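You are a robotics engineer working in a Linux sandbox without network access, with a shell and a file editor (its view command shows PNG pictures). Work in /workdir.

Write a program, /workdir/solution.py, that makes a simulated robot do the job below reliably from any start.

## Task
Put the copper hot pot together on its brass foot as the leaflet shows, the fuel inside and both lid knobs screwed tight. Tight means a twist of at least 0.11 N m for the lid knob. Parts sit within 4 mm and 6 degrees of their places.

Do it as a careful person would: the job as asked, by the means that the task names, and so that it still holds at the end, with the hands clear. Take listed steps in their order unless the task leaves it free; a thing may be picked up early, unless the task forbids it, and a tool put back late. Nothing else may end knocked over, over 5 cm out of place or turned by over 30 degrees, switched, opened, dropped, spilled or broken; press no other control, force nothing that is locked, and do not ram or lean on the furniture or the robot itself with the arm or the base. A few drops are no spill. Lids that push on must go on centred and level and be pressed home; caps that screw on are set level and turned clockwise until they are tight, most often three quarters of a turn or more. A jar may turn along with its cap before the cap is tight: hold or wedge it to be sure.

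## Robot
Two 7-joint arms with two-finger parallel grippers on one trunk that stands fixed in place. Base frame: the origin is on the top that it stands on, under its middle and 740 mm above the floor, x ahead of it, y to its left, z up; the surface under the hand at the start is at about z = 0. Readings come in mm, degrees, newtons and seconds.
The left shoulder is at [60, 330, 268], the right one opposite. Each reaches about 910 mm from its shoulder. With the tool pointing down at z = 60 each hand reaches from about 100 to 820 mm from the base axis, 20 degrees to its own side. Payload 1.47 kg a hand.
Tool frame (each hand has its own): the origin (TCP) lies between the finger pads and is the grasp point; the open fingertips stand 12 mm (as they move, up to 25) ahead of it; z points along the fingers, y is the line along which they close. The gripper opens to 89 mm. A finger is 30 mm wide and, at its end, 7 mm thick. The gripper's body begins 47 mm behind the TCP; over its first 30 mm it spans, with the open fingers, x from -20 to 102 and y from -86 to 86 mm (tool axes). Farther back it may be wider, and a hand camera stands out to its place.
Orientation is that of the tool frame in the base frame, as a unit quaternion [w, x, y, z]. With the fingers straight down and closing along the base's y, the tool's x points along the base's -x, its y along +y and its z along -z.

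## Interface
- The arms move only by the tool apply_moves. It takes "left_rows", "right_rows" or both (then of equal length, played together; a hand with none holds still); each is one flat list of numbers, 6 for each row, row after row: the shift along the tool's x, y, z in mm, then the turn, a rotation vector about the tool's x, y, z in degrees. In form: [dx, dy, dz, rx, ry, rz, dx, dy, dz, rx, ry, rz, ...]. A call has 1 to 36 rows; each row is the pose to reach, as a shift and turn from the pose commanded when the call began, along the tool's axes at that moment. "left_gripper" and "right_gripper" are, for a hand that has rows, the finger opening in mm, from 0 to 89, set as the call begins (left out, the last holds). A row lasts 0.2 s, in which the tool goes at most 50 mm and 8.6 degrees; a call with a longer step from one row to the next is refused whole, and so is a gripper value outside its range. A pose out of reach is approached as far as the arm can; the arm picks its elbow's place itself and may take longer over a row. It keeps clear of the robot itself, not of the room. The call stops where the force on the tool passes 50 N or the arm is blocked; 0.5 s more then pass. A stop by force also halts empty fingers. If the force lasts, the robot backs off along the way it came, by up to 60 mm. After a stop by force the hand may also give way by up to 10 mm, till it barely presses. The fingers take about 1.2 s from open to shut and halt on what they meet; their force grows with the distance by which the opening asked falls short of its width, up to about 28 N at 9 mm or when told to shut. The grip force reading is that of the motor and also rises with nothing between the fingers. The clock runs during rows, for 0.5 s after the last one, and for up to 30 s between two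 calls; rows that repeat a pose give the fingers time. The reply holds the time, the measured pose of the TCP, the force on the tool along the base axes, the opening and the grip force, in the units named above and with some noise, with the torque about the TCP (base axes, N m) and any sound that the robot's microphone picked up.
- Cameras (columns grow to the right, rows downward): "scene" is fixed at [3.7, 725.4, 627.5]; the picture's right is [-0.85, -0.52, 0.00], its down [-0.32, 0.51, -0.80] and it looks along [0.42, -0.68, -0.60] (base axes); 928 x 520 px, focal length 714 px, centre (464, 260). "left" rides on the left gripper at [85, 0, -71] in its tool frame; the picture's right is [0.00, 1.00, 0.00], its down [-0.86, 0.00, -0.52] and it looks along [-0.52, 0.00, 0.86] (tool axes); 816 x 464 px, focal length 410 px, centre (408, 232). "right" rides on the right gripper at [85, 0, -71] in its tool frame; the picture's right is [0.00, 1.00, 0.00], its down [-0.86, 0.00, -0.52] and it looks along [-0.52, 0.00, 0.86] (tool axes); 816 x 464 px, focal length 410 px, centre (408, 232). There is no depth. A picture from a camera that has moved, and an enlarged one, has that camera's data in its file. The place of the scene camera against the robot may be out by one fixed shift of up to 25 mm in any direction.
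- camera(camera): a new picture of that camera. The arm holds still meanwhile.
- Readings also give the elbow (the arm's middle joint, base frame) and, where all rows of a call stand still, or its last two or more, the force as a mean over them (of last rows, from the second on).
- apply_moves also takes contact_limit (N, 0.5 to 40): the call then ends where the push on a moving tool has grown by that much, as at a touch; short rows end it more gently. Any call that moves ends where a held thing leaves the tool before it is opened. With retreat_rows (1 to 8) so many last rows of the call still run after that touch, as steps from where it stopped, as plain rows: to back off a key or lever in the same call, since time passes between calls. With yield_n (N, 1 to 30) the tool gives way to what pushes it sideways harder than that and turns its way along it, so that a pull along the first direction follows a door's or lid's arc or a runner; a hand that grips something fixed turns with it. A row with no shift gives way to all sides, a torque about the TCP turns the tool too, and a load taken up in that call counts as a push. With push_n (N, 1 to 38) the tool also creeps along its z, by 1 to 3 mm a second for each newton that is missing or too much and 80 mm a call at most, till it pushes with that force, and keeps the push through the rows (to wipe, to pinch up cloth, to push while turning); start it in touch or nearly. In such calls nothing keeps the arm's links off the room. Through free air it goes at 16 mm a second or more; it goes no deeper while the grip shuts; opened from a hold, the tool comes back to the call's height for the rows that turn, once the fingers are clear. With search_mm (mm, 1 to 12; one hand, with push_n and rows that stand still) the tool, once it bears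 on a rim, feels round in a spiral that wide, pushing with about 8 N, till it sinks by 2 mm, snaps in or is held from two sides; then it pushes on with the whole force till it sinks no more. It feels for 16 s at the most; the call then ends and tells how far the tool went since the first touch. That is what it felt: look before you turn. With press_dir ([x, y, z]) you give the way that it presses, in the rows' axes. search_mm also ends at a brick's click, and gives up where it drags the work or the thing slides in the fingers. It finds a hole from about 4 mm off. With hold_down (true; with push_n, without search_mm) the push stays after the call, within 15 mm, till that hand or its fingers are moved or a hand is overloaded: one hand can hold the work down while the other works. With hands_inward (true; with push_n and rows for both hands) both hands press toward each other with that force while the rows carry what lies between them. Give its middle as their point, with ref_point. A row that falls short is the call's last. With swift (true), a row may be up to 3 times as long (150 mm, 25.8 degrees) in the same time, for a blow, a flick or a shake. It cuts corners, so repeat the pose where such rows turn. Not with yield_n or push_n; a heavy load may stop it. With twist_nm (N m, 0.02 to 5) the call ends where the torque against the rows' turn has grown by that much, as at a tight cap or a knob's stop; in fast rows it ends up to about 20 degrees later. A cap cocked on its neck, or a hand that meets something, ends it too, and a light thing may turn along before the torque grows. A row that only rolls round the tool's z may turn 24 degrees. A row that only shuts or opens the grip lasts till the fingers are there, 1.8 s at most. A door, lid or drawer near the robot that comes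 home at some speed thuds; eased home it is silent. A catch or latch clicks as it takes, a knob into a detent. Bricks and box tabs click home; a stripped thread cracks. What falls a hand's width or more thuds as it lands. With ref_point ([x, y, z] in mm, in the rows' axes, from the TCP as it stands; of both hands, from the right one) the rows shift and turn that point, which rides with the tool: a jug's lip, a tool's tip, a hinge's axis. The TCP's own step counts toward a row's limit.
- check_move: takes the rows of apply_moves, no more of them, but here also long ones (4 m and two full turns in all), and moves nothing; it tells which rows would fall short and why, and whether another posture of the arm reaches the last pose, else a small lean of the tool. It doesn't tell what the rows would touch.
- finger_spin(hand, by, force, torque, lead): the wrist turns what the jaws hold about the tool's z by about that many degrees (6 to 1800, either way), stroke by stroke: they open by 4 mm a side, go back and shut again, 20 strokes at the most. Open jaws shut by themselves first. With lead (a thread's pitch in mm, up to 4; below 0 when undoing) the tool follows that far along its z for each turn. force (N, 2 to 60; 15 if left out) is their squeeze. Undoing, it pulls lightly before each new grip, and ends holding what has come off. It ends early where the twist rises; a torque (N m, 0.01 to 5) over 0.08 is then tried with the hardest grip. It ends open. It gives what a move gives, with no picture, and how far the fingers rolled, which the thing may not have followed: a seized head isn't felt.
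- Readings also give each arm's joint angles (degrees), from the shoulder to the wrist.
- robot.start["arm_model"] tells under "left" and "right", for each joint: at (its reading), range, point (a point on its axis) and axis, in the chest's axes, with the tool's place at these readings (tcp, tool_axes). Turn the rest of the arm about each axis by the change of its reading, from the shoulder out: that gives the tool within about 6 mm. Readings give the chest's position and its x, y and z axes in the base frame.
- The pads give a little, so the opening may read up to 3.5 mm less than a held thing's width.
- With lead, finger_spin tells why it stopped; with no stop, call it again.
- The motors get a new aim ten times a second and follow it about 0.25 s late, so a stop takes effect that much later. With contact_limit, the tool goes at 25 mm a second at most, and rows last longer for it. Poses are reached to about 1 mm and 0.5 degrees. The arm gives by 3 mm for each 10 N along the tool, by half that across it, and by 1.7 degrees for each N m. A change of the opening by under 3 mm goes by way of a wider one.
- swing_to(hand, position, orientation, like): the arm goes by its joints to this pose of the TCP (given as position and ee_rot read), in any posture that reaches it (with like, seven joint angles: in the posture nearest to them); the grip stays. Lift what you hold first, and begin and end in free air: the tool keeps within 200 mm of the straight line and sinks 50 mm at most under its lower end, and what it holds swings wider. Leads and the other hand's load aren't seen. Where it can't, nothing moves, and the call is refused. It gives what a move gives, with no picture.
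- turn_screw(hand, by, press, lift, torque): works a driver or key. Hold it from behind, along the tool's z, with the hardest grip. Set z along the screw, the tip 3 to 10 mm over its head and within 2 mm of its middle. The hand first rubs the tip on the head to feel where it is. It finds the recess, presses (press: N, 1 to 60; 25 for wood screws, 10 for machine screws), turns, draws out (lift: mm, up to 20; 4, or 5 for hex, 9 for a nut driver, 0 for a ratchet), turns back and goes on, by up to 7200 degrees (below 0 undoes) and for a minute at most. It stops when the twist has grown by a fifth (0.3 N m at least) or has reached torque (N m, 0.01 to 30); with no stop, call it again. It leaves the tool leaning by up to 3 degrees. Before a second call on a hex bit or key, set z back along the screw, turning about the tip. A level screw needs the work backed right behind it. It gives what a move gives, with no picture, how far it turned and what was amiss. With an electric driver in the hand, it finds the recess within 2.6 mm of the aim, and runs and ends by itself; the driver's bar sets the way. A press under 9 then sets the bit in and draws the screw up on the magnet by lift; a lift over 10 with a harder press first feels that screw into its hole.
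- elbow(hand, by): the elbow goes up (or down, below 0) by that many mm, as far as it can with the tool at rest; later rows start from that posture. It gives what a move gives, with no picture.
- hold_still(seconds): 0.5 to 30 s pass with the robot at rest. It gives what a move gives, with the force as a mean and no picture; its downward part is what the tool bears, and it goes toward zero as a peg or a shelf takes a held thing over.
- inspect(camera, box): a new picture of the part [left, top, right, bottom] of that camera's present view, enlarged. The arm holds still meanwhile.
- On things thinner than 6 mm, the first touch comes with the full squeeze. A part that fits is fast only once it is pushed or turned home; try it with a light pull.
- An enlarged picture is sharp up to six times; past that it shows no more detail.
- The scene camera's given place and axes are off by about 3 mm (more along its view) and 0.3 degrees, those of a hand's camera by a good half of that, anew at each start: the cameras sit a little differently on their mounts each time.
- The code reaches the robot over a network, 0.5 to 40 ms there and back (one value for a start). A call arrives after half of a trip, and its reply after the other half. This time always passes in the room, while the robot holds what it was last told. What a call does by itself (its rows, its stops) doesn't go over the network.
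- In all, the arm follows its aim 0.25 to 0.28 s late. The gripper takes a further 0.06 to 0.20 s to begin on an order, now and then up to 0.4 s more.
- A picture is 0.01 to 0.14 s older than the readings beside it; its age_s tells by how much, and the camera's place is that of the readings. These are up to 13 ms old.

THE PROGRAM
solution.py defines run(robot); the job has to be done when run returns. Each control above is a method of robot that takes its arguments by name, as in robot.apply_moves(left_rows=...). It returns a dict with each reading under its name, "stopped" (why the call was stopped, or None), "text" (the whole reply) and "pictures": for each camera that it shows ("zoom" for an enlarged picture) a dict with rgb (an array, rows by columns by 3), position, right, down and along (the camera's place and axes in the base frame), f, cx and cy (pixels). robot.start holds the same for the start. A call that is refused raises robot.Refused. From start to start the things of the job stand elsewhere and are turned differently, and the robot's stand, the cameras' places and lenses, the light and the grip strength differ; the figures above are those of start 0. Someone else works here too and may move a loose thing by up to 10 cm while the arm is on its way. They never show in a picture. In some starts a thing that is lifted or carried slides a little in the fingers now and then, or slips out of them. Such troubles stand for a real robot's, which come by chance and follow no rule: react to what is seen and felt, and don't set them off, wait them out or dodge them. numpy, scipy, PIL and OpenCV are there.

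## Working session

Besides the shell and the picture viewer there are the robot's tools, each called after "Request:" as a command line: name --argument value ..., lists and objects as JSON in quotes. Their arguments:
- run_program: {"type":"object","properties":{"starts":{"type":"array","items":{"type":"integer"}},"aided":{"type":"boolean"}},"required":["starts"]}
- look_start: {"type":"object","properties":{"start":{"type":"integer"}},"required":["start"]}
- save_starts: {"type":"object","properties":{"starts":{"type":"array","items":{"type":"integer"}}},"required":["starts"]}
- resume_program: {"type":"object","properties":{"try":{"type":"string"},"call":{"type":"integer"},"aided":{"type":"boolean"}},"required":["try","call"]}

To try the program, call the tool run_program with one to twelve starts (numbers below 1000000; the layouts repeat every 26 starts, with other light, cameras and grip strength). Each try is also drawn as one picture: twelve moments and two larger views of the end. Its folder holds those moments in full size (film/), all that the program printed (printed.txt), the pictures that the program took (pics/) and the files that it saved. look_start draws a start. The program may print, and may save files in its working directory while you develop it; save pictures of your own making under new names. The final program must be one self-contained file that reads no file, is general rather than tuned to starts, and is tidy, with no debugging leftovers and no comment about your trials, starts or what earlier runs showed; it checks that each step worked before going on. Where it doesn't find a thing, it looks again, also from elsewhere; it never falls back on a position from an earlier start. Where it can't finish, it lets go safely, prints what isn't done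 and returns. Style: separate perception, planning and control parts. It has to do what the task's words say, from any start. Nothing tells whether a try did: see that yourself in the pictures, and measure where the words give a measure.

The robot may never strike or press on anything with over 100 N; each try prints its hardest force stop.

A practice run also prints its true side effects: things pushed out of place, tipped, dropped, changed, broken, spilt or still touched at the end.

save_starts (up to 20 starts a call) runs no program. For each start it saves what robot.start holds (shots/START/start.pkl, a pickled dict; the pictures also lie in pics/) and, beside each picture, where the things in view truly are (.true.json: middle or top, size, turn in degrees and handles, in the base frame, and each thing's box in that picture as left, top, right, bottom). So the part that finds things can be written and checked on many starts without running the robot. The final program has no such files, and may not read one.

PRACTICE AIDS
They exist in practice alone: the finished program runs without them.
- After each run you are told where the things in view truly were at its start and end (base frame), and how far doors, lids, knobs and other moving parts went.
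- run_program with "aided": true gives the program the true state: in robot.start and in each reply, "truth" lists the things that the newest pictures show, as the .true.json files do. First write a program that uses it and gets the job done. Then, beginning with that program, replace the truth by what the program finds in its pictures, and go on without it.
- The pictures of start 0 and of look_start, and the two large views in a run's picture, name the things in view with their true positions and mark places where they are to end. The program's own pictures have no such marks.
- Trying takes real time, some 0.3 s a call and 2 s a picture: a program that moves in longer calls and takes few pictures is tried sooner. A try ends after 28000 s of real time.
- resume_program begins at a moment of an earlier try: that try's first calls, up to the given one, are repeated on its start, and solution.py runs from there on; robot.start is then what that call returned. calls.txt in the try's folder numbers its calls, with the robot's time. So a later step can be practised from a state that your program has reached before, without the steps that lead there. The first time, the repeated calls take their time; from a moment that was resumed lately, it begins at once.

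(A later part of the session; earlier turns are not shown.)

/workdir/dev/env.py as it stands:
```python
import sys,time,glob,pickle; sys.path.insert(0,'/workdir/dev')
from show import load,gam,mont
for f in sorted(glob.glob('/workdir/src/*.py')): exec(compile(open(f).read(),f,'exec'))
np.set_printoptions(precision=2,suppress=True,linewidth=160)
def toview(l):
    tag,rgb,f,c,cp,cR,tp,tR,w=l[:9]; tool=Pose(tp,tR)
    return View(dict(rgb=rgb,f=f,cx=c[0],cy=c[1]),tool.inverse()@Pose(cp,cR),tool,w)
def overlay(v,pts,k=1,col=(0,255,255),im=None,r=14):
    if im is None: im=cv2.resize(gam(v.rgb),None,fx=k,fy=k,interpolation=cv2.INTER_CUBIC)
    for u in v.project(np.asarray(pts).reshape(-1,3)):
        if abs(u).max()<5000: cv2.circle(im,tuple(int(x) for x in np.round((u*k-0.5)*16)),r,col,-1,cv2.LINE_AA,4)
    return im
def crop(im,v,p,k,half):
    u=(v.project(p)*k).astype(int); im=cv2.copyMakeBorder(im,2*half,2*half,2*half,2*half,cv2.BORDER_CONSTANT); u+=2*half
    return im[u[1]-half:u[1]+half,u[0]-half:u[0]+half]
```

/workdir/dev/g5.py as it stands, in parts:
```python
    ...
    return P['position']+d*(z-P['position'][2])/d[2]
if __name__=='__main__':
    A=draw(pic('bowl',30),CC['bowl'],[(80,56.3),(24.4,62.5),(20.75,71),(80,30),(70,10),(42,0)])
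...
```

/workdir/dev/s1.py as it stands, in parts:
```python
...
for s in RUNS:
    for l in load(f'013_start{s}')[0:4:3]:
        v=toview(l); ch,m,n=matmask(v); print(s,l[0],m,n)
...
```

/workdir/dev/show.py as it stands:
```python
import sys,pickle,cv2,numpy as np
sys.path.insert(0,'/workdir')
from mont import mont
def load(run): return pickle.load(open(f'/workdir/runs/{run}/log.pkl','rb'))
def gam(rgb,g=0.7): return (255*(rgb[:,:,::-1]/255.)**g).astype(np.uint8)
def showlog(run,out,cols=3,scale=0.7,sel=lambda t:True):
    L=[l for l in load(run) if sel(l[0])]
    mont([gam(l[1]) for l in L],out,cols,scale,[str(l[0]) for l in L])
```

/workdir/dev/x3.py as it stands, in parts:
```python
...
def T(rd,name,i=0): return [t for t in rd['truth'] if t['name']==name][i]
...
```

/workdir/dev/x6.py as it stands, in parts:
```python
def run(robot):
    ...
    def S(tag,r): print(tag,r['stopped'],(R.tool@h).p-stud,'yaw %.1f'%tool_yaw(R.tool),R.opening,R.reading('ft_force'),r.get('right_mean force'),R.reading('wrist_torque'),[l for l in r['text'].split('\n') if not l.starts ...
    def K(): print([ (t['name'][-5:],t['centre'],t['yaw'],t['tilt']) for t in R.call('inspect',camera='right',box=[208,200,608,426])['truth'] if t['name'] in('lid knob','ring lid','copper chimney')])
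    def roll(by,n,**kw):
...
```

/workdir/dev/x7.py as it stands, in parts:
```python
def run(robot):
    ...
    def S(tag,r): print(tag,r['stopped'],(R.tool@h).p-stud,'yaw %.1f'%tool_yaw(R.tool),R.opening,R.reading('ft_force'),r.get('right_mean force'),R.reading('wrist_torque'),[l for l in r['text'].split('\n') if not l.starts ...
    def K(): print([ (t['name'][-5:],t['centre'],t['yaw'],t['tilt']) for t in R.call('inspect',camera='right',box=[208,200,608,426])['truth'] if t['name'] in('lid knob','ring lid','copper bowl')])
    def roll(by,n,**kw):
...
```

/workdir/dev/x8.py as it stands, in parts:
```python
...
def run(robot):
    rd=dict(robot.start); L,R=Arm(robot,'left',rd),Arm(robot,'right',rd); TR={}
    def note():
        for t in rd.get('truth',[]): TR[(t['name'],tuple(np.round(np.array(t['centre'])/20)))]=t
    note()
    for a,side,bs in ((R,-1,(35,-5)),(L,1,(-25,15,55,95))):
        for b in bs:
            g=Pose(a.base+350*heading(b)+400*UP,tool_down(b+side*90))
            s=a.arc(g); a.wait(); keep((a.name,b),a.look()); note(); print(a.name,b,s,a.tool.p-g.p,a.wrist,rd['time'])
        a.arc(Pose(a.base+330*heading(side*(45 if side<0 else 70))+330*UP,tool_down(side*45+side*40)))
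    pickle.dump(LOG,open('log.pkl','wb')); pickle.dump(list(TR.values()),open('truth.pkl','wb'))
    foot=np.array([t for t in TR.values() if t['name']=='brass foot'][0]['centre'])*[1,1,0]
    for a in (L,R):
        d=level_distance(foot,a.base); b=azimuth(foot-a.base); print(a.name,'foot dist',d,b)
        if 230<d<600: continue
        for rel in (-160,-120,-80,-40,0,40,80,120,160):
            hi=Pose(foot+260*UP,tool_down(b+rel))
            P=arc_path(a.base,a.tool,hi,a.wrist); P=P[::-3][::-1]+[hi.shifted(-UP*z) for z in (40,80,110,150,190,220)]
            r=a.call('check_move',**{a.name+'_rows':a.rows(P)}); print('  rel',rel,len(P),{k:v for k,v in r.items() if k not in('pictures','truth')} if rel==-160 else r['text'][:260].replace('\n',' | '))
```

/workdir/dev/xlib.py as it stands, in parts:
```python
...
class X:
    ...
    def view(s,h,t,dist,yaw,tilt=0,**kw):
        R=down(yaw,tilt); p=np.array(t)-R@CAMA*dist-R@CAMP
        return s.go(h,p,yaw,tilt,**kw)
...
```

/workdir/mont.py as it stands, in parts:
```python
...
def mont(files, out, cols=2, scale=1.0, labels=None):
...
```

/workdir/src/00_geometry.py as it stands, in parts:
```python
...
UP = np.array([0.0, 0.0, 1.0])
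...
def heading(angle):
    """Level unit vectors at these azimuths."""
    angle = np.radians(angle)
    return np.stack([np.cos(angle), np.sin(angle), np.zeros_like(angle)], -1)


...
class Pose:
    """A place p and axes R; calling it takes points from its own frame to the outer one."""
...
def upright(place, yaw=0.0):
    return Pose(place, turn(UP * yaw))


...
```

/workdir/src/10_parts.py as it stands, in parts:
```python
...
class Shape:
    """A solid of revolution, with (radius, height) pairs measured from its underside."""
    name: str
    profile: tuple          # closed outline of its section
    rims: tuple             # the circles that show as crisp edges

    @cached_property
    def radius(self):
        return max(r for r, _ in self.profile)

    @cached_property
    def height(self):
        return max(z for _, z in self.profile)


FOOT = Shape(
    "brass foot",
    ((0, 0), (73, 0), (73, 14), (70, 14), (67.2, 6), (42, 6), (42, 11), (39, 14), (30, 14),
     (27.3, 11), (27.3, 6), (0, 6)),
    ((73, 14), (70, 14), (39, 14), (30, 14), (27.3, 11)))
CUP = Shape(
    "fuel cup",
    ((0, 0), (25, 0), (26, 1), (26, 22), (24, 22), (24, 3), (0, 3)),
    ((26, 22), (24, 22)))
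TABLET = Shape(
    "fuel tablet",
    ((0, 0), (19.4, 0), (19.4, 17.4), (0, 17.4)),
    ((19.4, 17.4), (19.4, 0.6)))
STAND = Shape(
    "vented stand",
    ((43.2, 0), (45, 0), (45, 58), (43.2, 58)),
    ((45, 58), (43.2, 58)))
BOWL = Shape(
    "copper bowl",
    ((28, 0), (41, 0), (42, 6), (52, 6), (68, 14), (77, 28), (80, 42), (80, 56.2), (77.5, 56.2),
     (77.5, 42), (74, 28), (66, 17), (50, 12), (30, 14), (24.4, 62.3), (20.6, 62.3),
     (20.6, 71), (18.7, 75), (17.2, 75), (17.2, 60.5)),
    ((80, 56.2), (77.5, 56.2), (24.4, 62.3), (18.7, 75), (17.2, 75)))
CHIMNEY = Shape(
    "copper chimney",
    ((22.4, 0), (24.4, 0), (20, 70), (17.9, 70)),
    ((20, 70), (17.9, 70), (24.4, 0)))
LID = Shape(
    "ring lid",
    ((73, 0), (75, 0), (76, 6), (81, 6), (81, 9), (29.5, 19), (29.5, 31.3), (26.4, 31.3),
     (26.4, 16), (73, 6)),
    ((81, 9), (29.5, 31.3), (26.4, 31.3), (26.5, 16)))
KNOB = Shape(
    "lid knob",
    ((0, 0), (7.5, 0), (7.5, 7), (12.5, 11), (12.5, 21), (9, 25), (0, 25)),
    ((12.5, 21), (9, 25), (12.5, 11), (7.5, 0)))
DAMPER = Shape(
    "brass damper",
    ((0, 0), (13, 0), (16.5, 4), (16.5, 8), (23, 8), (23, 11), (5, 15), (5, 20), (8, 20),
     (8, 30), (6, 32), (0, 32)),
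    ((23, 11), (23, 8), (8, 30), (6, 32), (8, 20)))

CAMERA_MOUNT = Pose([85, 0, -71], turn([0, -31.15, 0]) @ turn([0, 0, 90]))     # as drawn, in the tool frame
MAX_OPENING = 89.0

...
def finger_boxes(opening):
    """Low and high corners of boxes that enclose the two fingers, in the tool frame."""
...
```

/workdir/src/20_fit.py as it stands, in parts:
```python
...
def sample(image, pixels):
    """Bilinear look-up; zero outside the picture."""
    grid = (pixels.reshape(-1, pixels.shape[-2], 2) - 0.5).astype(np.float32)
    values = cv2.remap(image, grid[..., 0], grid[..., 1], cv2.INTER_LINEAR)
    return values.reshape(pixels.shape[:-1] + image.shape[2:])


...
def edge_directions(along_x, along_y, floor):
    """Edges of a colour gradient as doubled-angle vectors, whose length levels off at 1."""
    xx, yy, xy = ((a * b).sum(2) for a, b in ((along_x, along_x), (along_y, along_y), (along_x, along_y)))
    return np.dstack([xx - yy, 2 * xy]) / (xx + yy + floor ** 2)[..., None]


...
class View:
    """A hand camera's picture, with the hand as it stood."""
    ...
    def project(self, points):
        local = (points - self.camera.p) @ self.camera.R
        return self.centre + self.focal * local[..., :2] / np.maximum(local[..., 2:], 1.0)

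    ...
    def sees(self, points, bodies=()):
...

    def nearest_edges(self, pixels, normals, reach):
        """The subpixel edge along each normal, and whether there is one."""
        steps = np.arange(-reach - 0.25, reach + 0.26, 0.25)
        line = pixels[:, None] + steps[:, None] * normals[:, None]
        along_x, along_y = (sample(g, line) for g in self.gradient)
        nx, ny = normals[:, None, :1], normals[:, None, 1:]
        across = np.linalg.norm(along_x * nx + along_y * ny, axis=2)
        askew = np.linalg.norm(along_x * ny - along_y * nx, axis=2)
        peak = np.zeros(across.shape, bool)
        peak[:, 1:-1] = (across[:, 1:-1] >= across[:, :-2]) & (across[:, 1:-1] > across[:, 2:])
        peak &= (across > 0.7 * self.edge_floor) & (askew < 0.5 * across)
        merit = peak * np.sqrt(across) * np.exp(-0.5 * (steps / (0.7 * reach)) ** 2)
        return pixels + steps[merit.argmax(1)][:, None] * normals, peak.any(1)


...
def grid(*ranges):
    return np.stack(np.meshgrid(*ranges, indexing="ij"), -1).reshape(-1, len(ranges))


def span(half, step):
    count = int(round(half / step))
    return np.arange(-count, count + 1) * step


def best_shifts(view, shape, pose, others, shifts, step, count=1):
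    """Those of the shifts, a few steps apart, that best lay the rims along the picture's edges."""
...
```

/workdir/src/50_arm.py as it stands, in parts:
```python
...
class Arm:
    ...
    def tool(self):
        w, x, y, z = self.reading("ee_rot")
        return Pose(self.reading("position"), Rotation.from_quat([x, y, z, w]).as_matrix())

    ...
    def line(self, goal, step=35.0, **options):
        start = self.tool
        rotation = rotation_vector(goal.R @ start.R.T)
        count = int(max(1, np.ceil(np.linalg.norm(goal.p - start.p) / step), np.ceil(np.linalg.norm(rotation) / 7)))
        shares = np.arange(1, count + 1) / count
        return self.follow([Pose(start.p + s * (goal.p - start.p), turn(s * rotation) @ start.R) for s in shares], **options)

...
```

View /workdir/v/a.png

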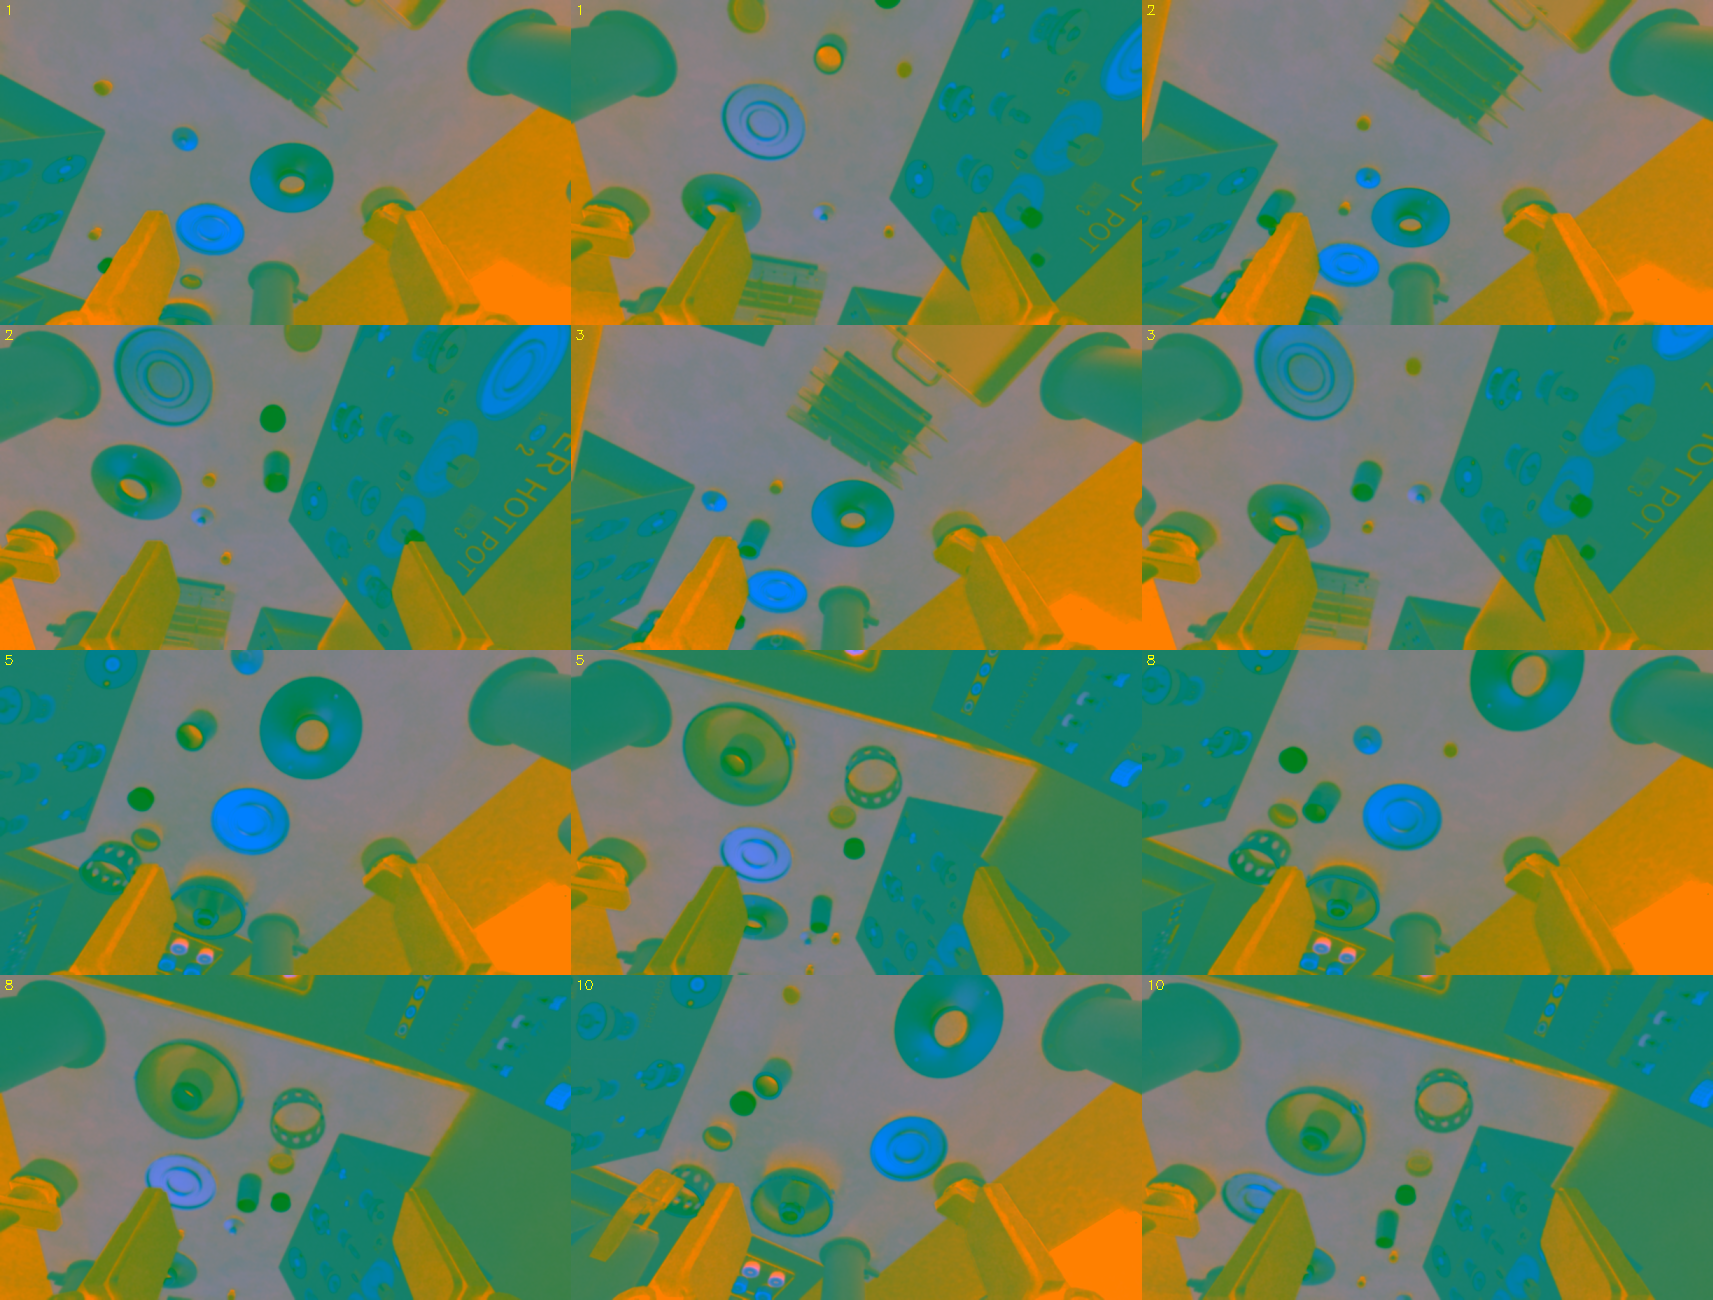

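```bash
cd /workdir/dev && cat > s2.py <<'EOF'
from env import *
RUNS=[1,2,3,5,8,10,14,15,18,20,22,25]
CELL=2.0; LOW=np.array([-40.,-560]); SIZE=(380,700)
def matmask(v):
    t=np.log(cv2.GaussianBlur(v.rgb.astype(np.float32),(0,0),1.0)+4)
    ch=t[...,1:2]-t[...,::2]
    g=ch[::4,::4].reshape(-1,2); m=np.array([0.4,0.09])
    for r in (0.2,0.12,0.1):
        near=np.linalg.norm(g-m,axis=1)<r
        if near.sum()>200: m=np.median(g[near],0)
    return (np.linalg.norm(ch-m,axis=2)<0.13).astype(np.float32)
def clear(v):
    m=np.ones(v.rgb.shape[:2],np.float32)
    for lo,hi in finger_boxes(v.opening):
        c=v.project(v.tool(grid(*zip(lo,hi))))
        cv2.fillConvexPoly(m,cv2.convexHull(np.clip(c,-5000,5000).astype(np.int32)),0)
    return cv2.erode(m,np.ones((7,7)),borderValue=0)
def plan(v,img,z):
    K=np.array([[v.focal,0,v.centre[0]-.5],[0,v.focal,v.centre[1]-.5],[0,0,1]])
    H=K@v.camera.R.T@np.column_stack([[CELL,0,0],[0,CELL,0],np.r_[LOW,z]-v.camera.p])
    return cv2.warpPerspective(img,H,SIZE,flags=cv2.INTER_LINEAR|cv2.WARP_INVERSE_MAP)
def ring(r,w=0.6):
    n=int(r/CELL+3*w+1); y,x=np.mgrid[-n:n+1,-n:n+1].astype(np.float32); d=np.hypot(x,y)+1e-6
    k=np.exp(-.5*((d-r/CELL)/w)**2); k/=k.sum(); return k,k*(x*x-y*y)/d**2,k*2*x*y/d**2
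def F(a,k): return cv2.filter2D(a,-1,k,borderType=cv2.BORDER_CONSTANT)
MARK={'brass foot':((73,13),(39,13),(29,13)),'fuel cup':((25.3,22),(25.5,1)),'fuel tablet':((19.4,17.4),(19.4,1)),'vented stand':((44,58),(44.5,0)),
 'copper bowl':((79,56),(18,75)),'copper chimney':((19,70),(24.4,0)),'ring lid':((81,8),(28,31.3)),'lid knob':((12.5,20),(12.5,12)),'brass damper':((23,10),(8,29))}
def score(v,sh):
    tot=0;vis=1
    for r,z in MARK[sh.name]:
        t=plan(v,v.tones,z); ok=plan(v,v.clear,z)
        d=edge_directions(cv2.Sobel(t,-1,1,0,scale=1/8),cv2.Sobel(t,-1,0,1,scale=1/8),0.015)*ok[...,None]
        k,kc,ks=ring(r); s=F(ok,k); tot=tot+(F(d[...,0],kc)+F(d[...,1],ks))/np.maximum(s,.7); vis=np.minimum(vis,s)
    r,z=MARK[sh.name][0]
    k=ring(sh.radius+9,1.2)[0]; ok=plan(v,v.clear,z); m=plan(v,v.mat,z); sur=F(m*ok,k)/np.maximum(F(ok,k),.5)
    return tot/len(MARK[sh.name]),sur,vis
SH=[FOOT,CUP,TABLET,STAND,BOWL,CHIMNEY,LID,KNOB,DAMPER]
if __name__=='__main__':
  for s in RUNS:
    V=[toview(l) for l in load(f'013_start{s}')]; TR=pickle.load(open(f'../runs/013_start{s}/truth.pkl','rb'))
    for v in V: v.mat=matmask(v); v.clear=clear(v)
    t0=time.time(); out=[]
    for sh in SH:
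        M=[]
        for v in V:
            e,sur,vis=score(v,sh); M.append(cv2.dilate(e*np.minimum(sur/0.5,1),np.ones((3,3))))
        M=np.sort(M,0); m=(M[-1]+M[-2])/2
        tp=[np.array(t['centre'][:2]) for t in TR if t['name']==sh.name]; o=[]
        for i in range(4):
            y,x=np.unravel_index(m.argmax(),m.shape); p=LOW+CELL*np.array([x,y]); sc=m[y,x]; cv2.circle(m,(int(x),int(y)),10,0,-1)
            d=min(np.linalg.norm(p-q) for q in tp)
            near=min(TR,key=lambda t:np.linalg.norm(p-t['centre'][:2]))
            o.append(f"*{sc:.2f}({d:.0f})" if d<10 else f"{sc:.2f}{near['name'].split()[-1][:3]}")
            if d>=10 and sum(a[0]=='*' for a in o)>=(2 if sh is KNOB else 1): break
        out.append(sh.name.split()[-1][:4]+' '+' '.join(o))
    print(s,'|'.join(out),round(time.time()-t0,1))
EOF
python3 s2.py
```

```text
1 foot 0.79foo 0.71foo 0.46foo 0.44lid|cup *0.73(2) 0.57dam|tabl *0.74(2) 0.54cup|stan *0.74(2) 0.41foo|bowl *0.68(2) 0.51chi|chim *0.77(4) 0.39tab|lid *0.85(1) 0.62foo|knob *0.80(3) *0.73(3) 0.43dam|damp *0.61(2) 0.48tab 30.5
2 foot *0.76(4) 0.57foo|cup *0.64(4) 0.58dam|tabl *0.81(5) 0.60cup|stan *0.69(3) 0.37foo|bowl *0.79(4) 0.47lid|chim *0.67(2) 0.47cup|lid *0.84(2) 0.64foo|knob *0.79(4) *0.76(4) 0.40kno|damp *0.62(7) 0.48tab 34.2
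3 foot *0.73(4) 0.62foo|cup *0.66(2) 0.61tab|tabl *0.83(4) 0.69chi|stan *0.74(3) 0.42foo|bowl *0.51(3) 0.49chi|chim *0.77(1) 0.43dam|lid *0.84(2) 0.66foo|knob *0.82(2) *0.76(2) 0.45dam|damp *0.60(2) 0.51tab 44.5
5 foot *0.79(9) 0.71foo|cup *0.71(3) 0.57tab|tabl *0.82(4) 0.57cup|stan *0.65(3) 0.38foo|bowl *0.82(4) 0.49chi|chim *0.72(2) 0.48cup|lid *0.90(3) 0.62foo|knob *0.63(2) *0.57(1) 0.38tab|damp *0.59(3) 0.51tab 38.5
8 foot 0.75foo 0.71foo 0.47lid 0.40lid|cup *0.70(3) 0.59dam|tabl *0.77(5) 0.52cup|stan *0.70(1) 0.35foo|bowl *0.80(1) 0.50chi|chim *0.73(3) 0.43cup|lid *0.90(1) 0.58foo|knob *0.70(2) *0.62(4) 0.39dam|damp *0.67(2) 0.52kno 36.2
10 foot *0.67(2) 0.56foo|cup *0.71(2) 0.55tab|tabl *0.78(3) 0.51cup|stan *0.70(1) 0.26foo|bowl *0.85(2) 0.47chi|chim *0.71(4) 0.51cup|lid *0.90(4) 0.53foo|knob *0.76(3) *0.66(3) 0.39tab|damp 0.50tab 0.47cup 0.44kno 0.43cup 34.9
14 foot *0.69(3) 0.56lid|cup *0.66(3) 0.55tab|tabl *0.81(4) 0.52cup|stan *0.63(1) 0.31foo|bowl *0.79(2) 0.51lid|chim *0.71(1) 0.41tab|lid *0.91(4) 0.62foo|knob *0.76(1) *0.66(4) 0.44tab|damp *0.68(0) 0.47tab 35.8
15 foot 0.80foo 0.70foo 0.51foo 0.50lid|cup *0.69(5) 0.54tab|tabl *0.78(2) 0.49cup|stan *0.72(3) 0.37foo|bowl *0.78(4) 0.47chi|chim *0.73(4) 0.48cup|lid *0.88(2) 0.58foo|knob *0.65(2) *0.62(1) 0.39kno|damp *0.64(2) 0.51tab 38.8
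18 foot 0.74foo *0.69(4) 0.46lid|cup *0.70(4) 0.54tab|tabl *0.85(4) 0.48chi|stan *0.75(3) 0.36foo|bowl *0.73(4) 0.50chi|chim *0.75(3) 0.55tab|lid *0.81(4) 0.65foo|knob *0.77(3) *0.70(3) 0.40tab|damp *0.59(4) 0.50tab 29.3
20 foot *0.67(3) 0.52lid|cup 0.57dam *0.55(2) 0.55tab|tabl *0.85(4) 0.48cup|stan *0.72(1) 0.41foo|bowl 0.48lid 0.43lid *0.42(5) 0.42chi|chim *0.67(1) 0.48tab|lid *0.85(2) 0.60foo|knob *0.81(1) *0.70(2) 0.43dam|damp *0.59(1) 0.48tab 30.3
22 foot 0.76foo *0.73(7) 0.52lid|cup *0.73(2) 0.55tab|tabl *0.79(3) 0.55cup|stan *0.75(1) 0.36foo|bowl *0.80(3) 0.45chi|chim *0.73(1) 0.53cup|lid *0.89(4) 0.57foo|knob *0.69(3) *0.62(2) 0.39tab|damp *0.56(1) 0.52tab 34.7
25 foot *0.81(8) 0.69foo|cup *0.64(2) 0.60dam|tabl *0.85(1) 0.43cup|stan *0.70(1) 0.34foo|bowl *0.78(2) 0.46chi|chim *0.71(4) 0.59tab|lid *0.92(2) 0.61foo|knob *0.73(1) *0.72(1) 0.37tab|damp *0.57(2) 0.52tab 44.7
```

```bash
cd /workdir/dev && cat > s3.py <<'EOF'
from s2 import *
PATCH={'brass foot':(55,6),'fuel cup':(20,22),'fuel tablet':(10,17.4),'vented stand':(44,55),'copper bowl':(55,45),'copper chimney':(18,50),'ring lid':(55,14),'lid knob':(5,20),'brass damper':(14,12)}
D={sh.name:[] for sh in SH}
for s in RUNS:
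    V=[toview(l) for l in load(f'013_start{s}')]; TR=pickle.load(open(f'../runs/013_start{s}/truth.pkl','rb'))
    for v in V:
        t=np.log(cv2.GaussianBlur(v.rgb.astype(np.float32),(0,0),1.0)+4); m=matmask(v)>0
        if m.sum()<5000: continue
        f=np.dstack([t[...,1]-t[...,0],t[...,1]-t[...,2],t.mean(2)]); f=f-np.median(f[m],0)
        for tr in TR:
            if tr['name'] in D:
                r,z=PATCH[tr['name']]; P=np.array(tr['centre'])*[1,1,0]+r*heading(np.arange(0,360,15.))+z*UP
                if v.sees(P).all() and np.linalg.norm(P[0]-v.camera.p)<750: D[tr['name']].append(sample(f,v.project(P)).mean(0))
for k,a in D.items():
    a=np.array(a); print(k,len(a),*[np.percentile(a[:,i],[2,15,50,85,98]) for i in range(3)])
EOF
python3 s3.py; nproc; python3 -c "
import cv2,numpy as np,time
print(cv2.getNumThreads(),cv2.__version__)
a=np.random.rand(700,380).astype(np.float32)
for n in (17,31,91):
    k=np.random.rand(n,n).astype(np.float32); t=time.time()
    for i in range(10): cv2.filter2D(a,-1,k)
    print(n,(time.time()-t)/10)
"
```

```text
brass foot 34 [-0.5  -0.47 -0.24 -0.15 -0.11] [-0.13  0.04  0.14  0.33  0.42] [-0.5  -0.29 -0.16  0.2   0.55]
fuel cup 30 [-0.2  -0.16 -0.1  -0.07 -0.03] [-0.32 -0.31 -0.27 -0.25 -0.2 ] [-0.47 -0.42 -0.35 -0.23 -0.07]
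fuel tablet 38 [-0.98 -0.96 -0.95 -0.91 -0.87] [-0.33 -0.32 -0.31 -0.29 -0.28] [0.31 0.33 0.37 0.39 0.43]
vented stand 24 [-0.42 -0.4  -0.32 -0.28 -0.22] [-0.15 -0.13 -0.11 -0.09 -0.08] [-0.38 -0.37 -0.33 -0.29 -0.24]
copper bowl 26 [-0.24 -0.19 -0.15 -0.13 -0.12] [-0.24 -0.23 -0.21 -0.18 -0.17] [-0.19 -0.15 -0.08 -0.    0.05]
copper chimney 39 [-0.53 -0.49 -0.43 -0.32 -0.17] [-0.2  -0.18 -0.15 -0.12 -0.1 ] [-0.51 -0.43 -0.39 -0.35 -0.29]
ring lid 35 [-0.69 -0.64 -0.48 -0.37 -0.34] [-0.14 -0.07 -0.02  0.04  0.07] [-0.28 -0.16 -0.07  0.05  0.15]
lid knob 68 [-0.18 -0.12 -0.07 -0.02  0.03] [-0.39 -0.37 -0.34 -0.29 -0.26] [-0.71 -0.65 -0.57 -0.46 -0.27]
brass damper 32 [-0.46 -0.42 -0.31 -0.18 -0.15] [-0.02  0.01  0.11  0.17  0.26] [-0.39 -0.33 -0.22 -0.08  0.03]
2
2 4.12.0
17 0.05448517799377441
31 0.07110633850097656
91 0.04806365966796875
```

```bash
cd /workdir && python3 - <<'EOF'
s=open('src/10_parts.py').read()
s=s.replace('''    rims: tuple             # the circles that show as crisp edges
''','''    rims: tuple             # the circles that show as crisp edges
    patch: tuple            # a circle that shows its colour
    tint: tuple             # that colour against the mat's: log green/red, green/blue, brightness
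''')
for old,patch,tint in (
 ("((73, 14), (70, 14), (39, 14), (30, 14), (27.3, 11)))",(58,6),(-0.28,0.17,-0.05)),
 ("((26, 22), (24, 22)))",(19,18),(-0.11,-0.27,-0.33)),
 ("((19.4, 17.4), (19.4, 0.6)))",(12,15),(-0.94,-0.31,0.36)),
 ("((45, 58), (43.2, 58)))",(44,50),(-0.33,-0.11,-0.33)),
 ("((80, 56.2), (77.5, 56.2), (24.4, 62.3), (18.7, 75), (17.2, 75)))",(62,48),(-0.17,-0.21,-0.08)),
 ("((20, 70), (17.9, 70), (24.4, 0)))",(18,45),(-0.41,-0.15,-0.39)),
 ("((81, 9), (29.5, 31.3), (26.4, 31.3), (26.5, 16)))",(62,12),(-0.5,-0.02,-0.07)),
 ("((12.5, 21), (9, 25), (12.5, 11), (7.5, 0)))",(6,17),(-0.07,-0.33,-0.56)),
 ("((23, 11), (23, 8), (8, 30), (6, 32), (8, 20)))",(15,11),(-0.3,0.11,-0.22))):
    assert old in s
    s=s.replace(old,old[:-1]+f",\n    {patch}, {tint})")
s=s.replace('''
CAMERA_MOUNT =''','''MAT_CHROMA = (0.4, 0.09)    # log green/red and green/blue of the mat, before a camera's colour cast

CAMERA_MOUNT =''')
open('src/10_parts.py','w').write(s)
s=open('src/20_fit.py').read()
s=s.replace('''    grid = (pixels.reshape(-1, pixels.shape[-2], 2) - 0.5).astype(np.float32)
    values = cv2.remap(image, grid[..., 0], grid[..., 1], cv2.INTER_LINEAR)
    return values.reshape(pixels.shape[:-1] + image.shape[2:])
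''','''    count = pixels.size // 2
    table = np.resize((pixels - 0.5).astype(np.float32), (count // 1024 + 1, 1024, 2))
    values = cv2.remap(image, table, None, cv2.INTER_LINEAR).reshape(-1, *image.shape[2:])
    return values[:count].reshape(pixels.shape[:-1] + image.shape[2:])
''')
s=s.replace('''    def nearest_edges(''','''    @cached_property
    def tint(self):
        """Each pixel's colour against the mat's."""
        logs = np.log(cv2.GaussianBlur(self.rgb.astype(np.float32), (0, 0), 1.0) + 4)
        tint = cv2.transform(logs, np.array([[-1, 1, 0], [0, 1, -1], [1 / 3, 1 / 3, 1 / 3]]))
        some = tint[::4, ::4].reshape(-1, 3)
        mat = np.array([*MAT_CHROMA, np.median(some[:, 2])])
        for window in (0.2, 0.12, 0.1):
            alike = np.linalg.norm(some[:, :2] - mat[:2], axis=1) < window
            if alike.sum() > 200:
                mat = np.median(some[alike], 0)
        return tint - mat.astype(np.float32)

    @cached_property
    def mat(self):
        """1 where the picture shows the bare mat."""
        return (np.hypot(self.tint[..., 0], self.tint[..., 1]) < 0.13).astype(np.float32)

    def nearest_edges(''')
open('src/20_fit.py','w').write(s)
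EOF
cat > src/30_find.py <<'EOF'
# ======================================================================================
# Perception: finding parts on the table
# ======================================================================================

TABLE_LOW, TABLE_HIGH = np.array([-40.0, -560.0]), np.array([720.0, 860.0])


def circle(radius, height, count):
    return radius * heading(np.linspace(0, 360, count, endpoint=False)) + height * UP


def likeness(view, shape, places):
    """How well each place shows the part's colour with bare mat all round it."""
    radius, height = shape.patch
    result = np.zeros(len(places))
    middles = places + height * UP
    pixels = view.project(middles)
    near = ((pixels > 0) & (pixels < view.size)).all(1) & (np.linalg.norm(middles - view.camera.p, axis=1) < 850)
    places = places[near, None]
    pixels = view.project(places + circle(radius, height, 10))
    inside = ((pixels > 0) & (pixels < view.size)).all(2)
    colour = sample(view.tint, pixels).sum(1) / np.maximum(inside.sum(1), 1)[:, None]
    alike = np.exp(-0.5 * (((colour - shape.tint) / (0.16, 0.12, 0.3)) ** 2).sum(1))
    covered = (inside - sample(view.mat, pixels)).mean(1)
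    around = sample(view.mat, view.project(places + circle(shape.radius + 9, height, 12))).mean(1)
    result[near] = alike * covered * around
    return result


def find_candidates(views, shape, taken=(), count=5):
    """Where the part may stand, as (merit, pose), the likeliest first."""
    step = min(shape.radius / 3, 7)
    places = grid(*(np.arange(low, high, step) for low, high in zip(TABLE_LOW, TABLE_HIGH)), [0])
    for body in taken:
        places = places[np.linalg.norm((places - body.pose.p)[:, :2], axis=1) > 0.7 * (body.shape.radius + shape.radius)]
    scores = np.array([likeness(view, shape, places) for view in views])
    merits = np.sort(scores, 0)[-2:].sum(0)
    search = 0.25 * shape.radius + 6
    shifts = grid(span(search, 1.5), span(search, 1.5), [0])
    candidates = []
    for _ in range(count):
        best = merits.argmax()
        if merits[best] < 0.1:
            break
        found = [found for index in np.argsort(-scores[:, best])[:2] if scores[index, best] > 0.03
                 for found in best_shifts(views[index], shape, upright(places[best]), (), shifts, 1.5)]
        if found:
            edges, pose = max(found, key=lambda found: found[0])
            candidates.append((merits[best] * edges, pose))
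        merits[np.linalg.norm(places - places[best], axis=1) < 1.2 * shape.radius + 8] = 0
    return sorted(candidates, key=lambda candidate: -candidate[0])


EOF
cd dev; cat > s4.py <<'EOF'
from env import *
SH=[FOOT,CUP,TABLET,STAND,BOWL,CHIMNEY,LID,KNOB,DAMPER]
for s in [1,2,3,5,8,10,14,15,18,20,22,25]:
    V=[toview(l) for l in load(f'013_start{s}')]; TR=pickle.load(open(f'../runs/013_start{s}/truth.pkl','rb'))
    t0=time.time(); out=[]
    for sh in SH:
        tp=[np.array(t['centre'][:2]) for t in TR if t['name']==sh.name]; o=[]
        for sc,po in find_candidates(V,sh):
            p=po.p[:2]
            d=min(np.linalg.norm(p-q) for q in tp)
            near=min(TR,key=lambda t:np.linalg.norm(p-t['centre'][:2]))
            o.append(f"*{sc:.2f}({d:.0f})" if d<12 else f"{sc:.2f}{near['name'].split()[-1][:3]}")
            if d>=12 and sum(a[0]=='*' for a in o)>=(2 if sh is KNOB else 1): break
        out.append(sh.name.split()[-1][:4]+' '+' '.join(o))
    print(s,'|'.join(out),round(time.time()-t0,1))
EOF
python3 s4.py
```

```text
1 foot *0.77(4) 0.05foo|cup *1.33(2) 0.55chi|tabl *1.47(2)|stan *0.90(0) 0.27lid|bowl *0.74(2) 0.60lid|chim *0.77(1) 0.23lid|lid *1.36(1) 0.29foo|knob *1.41(2) *1.38(2) 0.32cup|damp *1.07(3) 0.13foo 3.8
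2 foot *0.81(2) 0.04dam|cup *1.05(1) 0.34pot|tabl *1.75(3)|stan *0.82(3) 0.26foo|bowl *1.09(4) 0.48lid|chim *0.93(1) 0.18chi|lid *1.46(2) 0.51foo|knob *1.49(3) *1.39(2) 0.24cup|damp *1.05(3) 0.10foo 3.4
3 foot *0.77(2) 0.02dam|cup *1.49(2) 0.53chi|tabl *1.61(2)|stan *0.96(0) 0.24lid|bowl 0.58lid *0.57(2) 0.19div|chim *0.94(4) 0.42chi|lid *1.28(1) 0.40foo|knob *1.49(3) *1.42(1) 0.33cup|damp *0.74(1) 0.11foo 3.2
5 foot *1.07(0) 0.05foo|cup *1.25(0) 0.38chi|tabl *1.73(3)|stan *0.69(2) 0.55cup|bowl *1.16(3) 0.47lid|chim *1.13(2) 0.33chi|lid *1.51(3) 0.37foo|knob *1.32(1) *0.88(0) 0.29cup|damp *0.77(3) 0.16foo 3.1
8 foot 0.93foo 0.15lid 0.06chi 0.03dam 0.02kno|cup *1.57(1) 0.37chi|tabl *1.71(2)|stan *0.87(2) 0.39cup|bowl *1.17(2) 0.34lid|chim *0.97(5) 0.28sta|lid *1.26(3) 0.28foo|knob *1.59(1) *0.94(1) 0.27cup|damp *1.15(2) 0.12foo 3.1
10 foot *0.79(3) 0.09lid|cup *1.38(2) 0.24foo|tabl *1.60(2)|stan *0.97(2) 0.48cup|bowl *1.27(1) 0.36lid|chim *1.14(4) 0.28chi|lid *1.36(5) 0.34foo|knob *1.45(2) *1.45(2) 0.37cup|damp *0.53(1) 0.21foo 3.3
14 foot *0.55(2) 0.12lid|cup *1.79(4) 0.36div|tabl *1.66(3)|stan *0.62(5) 0.29lid|bowl *0.83(2) 0.39lid|chim *1.01(4) 0.36lid|lid *1.48(4) 0.49foo|knob *1.44(3) *1.32(1) 0.26cup|damp *0.92(4) 0.10foo 3.2
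15 foot 1.02foo 0.06lid 0.03tab 0.02foo 0.02dam|cup *1.46(2) 0.30foo|tabl *1.78(1)|stan *0.93(1) 0.43sta|bowl *1.03(1) 0.40lid|chim *1.16(1) 0.40sta|lid *1.30(2) 0.42foo|knob *1.21(1) *0.87(0) 0.28cup|damp *0.80(1) 0.20foo 3.2
18 foot *1.28(2) 0.02kno|cup *1.54(10) 0.39chi|tabl *1.92(1)|stan *0.95(3) 0.27lid|bowl *0.88(4) 0.37lid|chim *1.09(2) 0.50lid|lid *1.48(2) 0.59foo|knob *1.53(1) *1.43(1) 0.29cup|damp *0.68(2) 0.21foo 3.2
20 foot *0.56(4) 0.12lid|cup *1.13(0) 0.36chi|tabl *1.90(1)|stan *1.02(2) 0.32lid|bowl *0.49(2) 0.37lid|chim *0.89(2) 0.20tab|lid *1.54(1) 0.43foo|knob *1.40(3) *1.15(2) 0.32cup|damp *0.96(3) 0.08foo 3.2
22 foot *1.18(4) 0.06lid|cup *1.43(3) 0.30kno|tabl *1.64(2)|stan *1.20(2) 0.34cup|bowl *1.01(1) 0.42lid|chim *0.83(4) *0.32(9) 0.23sta|lid *1.45(3) 0.35foo|knob *1.57(1) *1.12(3) 0.35cup|damp *0.55(3) 0.15foo 3.1
25 foot *1.32(4) 0.14lid|cup *1.38(2) 0.33lid|tabl *1.75(3)|stan *1.09(3) 0.24lid|bowl *0.96(1) 0.51lid|chim *1.25(2) 0.29sta|lid *1.20(3) 0.52foo|knob *1.31(3) *1.27(1) 0.28cup|damp *0.81(3) 0.10foo 3.2
```

```bash
cd /workdir && sed -i 's/            edges, pose = max(found, key=lambda found: found\[0\])/            edges, pose = max(found, key=lambda found: found[0]); pose.raw=places[best]; pose.all=found/' src/30_find.py && cd dev && cat > s5.py <<'EOF'
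from env import *
SH=[FOOT,CUP,TABLET,STAND,BOWL,CHIMNEY,LID,KNOB,DAMPER]
E={s.name:[] for s in SH}
for s in [1,2,3,5,8,10,14,15,18,20,22,25]:
    V=[toview(l) for l in load(f'013_start{s}')]; TR=pickle.load(open(f'../runs/013_start{s}/truth.pkl','rb'))
    for sh in SH:
        tp=[np.array(t['centre'][:2]) for t in TR if t['name']==sh.name]
        for sc,po in find_candidates(V,sh)[:2]:
            d=lambda p:round(min(np.linalg.norm(p[:2]-q) for q in tp))
            if d(po.raw)<30: E[sh.name].append((d(po.raw),[d(f[1].p) for f in po.all]))
for k,e in E.items(): print(k,e)
EOF
python3 s5.py; cd ..; sed -i 's/; pose.raw=places\[best\]; pose.all=found//' src/30_find.py
```

```text
brass foot [(2, [2, 4]), (3, [2, 2]), (3, [2, 2]), (6, [0, 14]), (4, [2, 14]), (9, [3, 8]), (7, [2, 3]), (5, [2, 16]), (4, [2, 2]), (1, [2, 4]), (5, [4, 7]), (3, [4, 4])]
fuel cup [(9, [2, 3]), (3, [1, 1]), (2, [2, 4]), (6, [2, 0]), (7, [2, 1]), (3, [2, 2]), (8, [4, 3]), (5, [2, 2]), (13, [10, 6]), (4, [0, 5]), (2, [1, 3]), (8, [2, 0])]
fuel tablet [(3, [2, 2]), (4, [3, 2]), (3, [2, 1]), (3, [3, 2]), (3, [4, 2]), (4, [2, 2]), (5, [3, 5]), (2, [1, 1]), (2, [1, 3]), (2, [1, 2]), (3, [4, 2]), (2, [3, 3])]
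vented stand [(2, [3, 0]), (2, [2, 3]), (2, [0, 1]), (4, [2, 2]), (1, [2, 0]), (1, [2, 3]), (12, [2, 5]), (1, [1, 4]), (2, [3, 4]), (4, [3, 2]), (1, [2, 1]), (3, [3, 1])]
copper bowl [(19, [2, 2]), (6, [4, 2]), (3, [2]), (7, [3, 3]), (7, [2, 2]), (1, [1, 1]), (18, [3, 2]), (3, [1, 2]), (23, [2, 4]), (3, [2]), (9, [1, 1]), (4, [1, 1])]
copper chimney [(5, [1, 2]), (7, [2, 1]), (11, [1, 4]), (6, [2, 3]), (17, [5, 6]), (13, [2, 4]), (7, [4, 3]), (5, [1, 1]), (4, [2, 4]), (4, [2, 2]), (19, [4, 4]), (20, [9, 9]), (14, [2, 3])]
ring lid [(4, [1, 3]), (6, [2, 3]), (3, [1, 1]), (6, [0, 3]), (5, [2, 3]), (5, [5, 3]), (6, [4, 4]), (1, [2, 2]), (5, [2, 4]), (4, [3, 1]), (7, [2, 3]), (4, [2, 3])]
lid knob [(4, [1, 2]), (4, [1, 2]), (4, [3, 5]), (1, [2, 2]), (5, [2, 3]), (5, [1, 1]), (1, [3, 1]), (4, [0]), (4, [1, 1]), (5, [1]), (3, [2, 3]), (3, [2, 2]), (2, [0, 3]), (4, [1, 3]), (1, [1, 3]), (5, [0]), (4, [1, 3]), (4, [1, 2]), (2, [2, 3]), (2, [3, 2]), (4, [1, 1]), (1, [3, 2]), (8, [3, 2]), (4, [1, 3])]
brass damper [(5, [3, 2]), (6, [3, 4]), (5, [1, 1]), (3, [4, 3]), (8, [3, 2]), (10, [1]), (7, [2, 4]), (1, [1, 2]), (4, [2, 8]), (8, [3, 3]), (8, [3]), (7, [3, 2])]
```

```bash
cd /workdir && python3 - <<'EOF'
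s=open('src/30_find.py').read()
s=s.replace('''            edges, pose = max(found, key=lambda found: found[0])
            candidates.append((merits[best] * edges, pose))''','''            candidates.append((merits[best] * max(edges for edges, _ in found), found[0][1]))''')
open('src/30_find.py','w').write(s)
EOF
cd dev; cat > s6.py <<'EOF'
from env import *
B=list(finger_boxes(89))+[((-20,-86,-77),(20,86,-47)),((60,-22,-100),(104,22,-50)),((-38,-55,-150),(38,55,-77))]
ims=[]
for s,h in ((0,'left'),(8,'left'),(5,'left'),(5,'right'),(25,'left'),(2,'left'),(15,'left'),(1,'right')):
    d=pickle.load(open(f'../shots/{s}/start.pkl','rb')); p=d['pictures']['scene']
    cam=Pose(p['position'],np.array([p['right'],p['down'],p['along']]).T)
    v=View(p,cam,Pose(),89); w,x,y,z=d[h+'_ee_rot']; tool=Pose(d[h+'_position'],Rotation.from_quat([x,y,z,w]).as_matrix())
    im=cv2.resize(gam(v.rgb),None,fx=2,fy=2)
    for lo,hi in B:
        c=grid(*zip(lo,hi)); u=(v.project(tool(c))*2).astype(int)
        for i in range(8):
            for j in range(i):
                if (c[i]!=c[j]).sum()==1: cv2.line(im,tuple(map(int,u[i])),tuple(map(int,u[j])),(0,255,255),1)
    try: ims.append(crop(im,v,tool([20,0,-60]),2,230))
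    except Exception as e: print(e)
mont([i for i in ims if i.shape[:2]==(460,460)],'../v/a.png',4,1)
EOF
python3 s6.py
```

```text
(no output)
```

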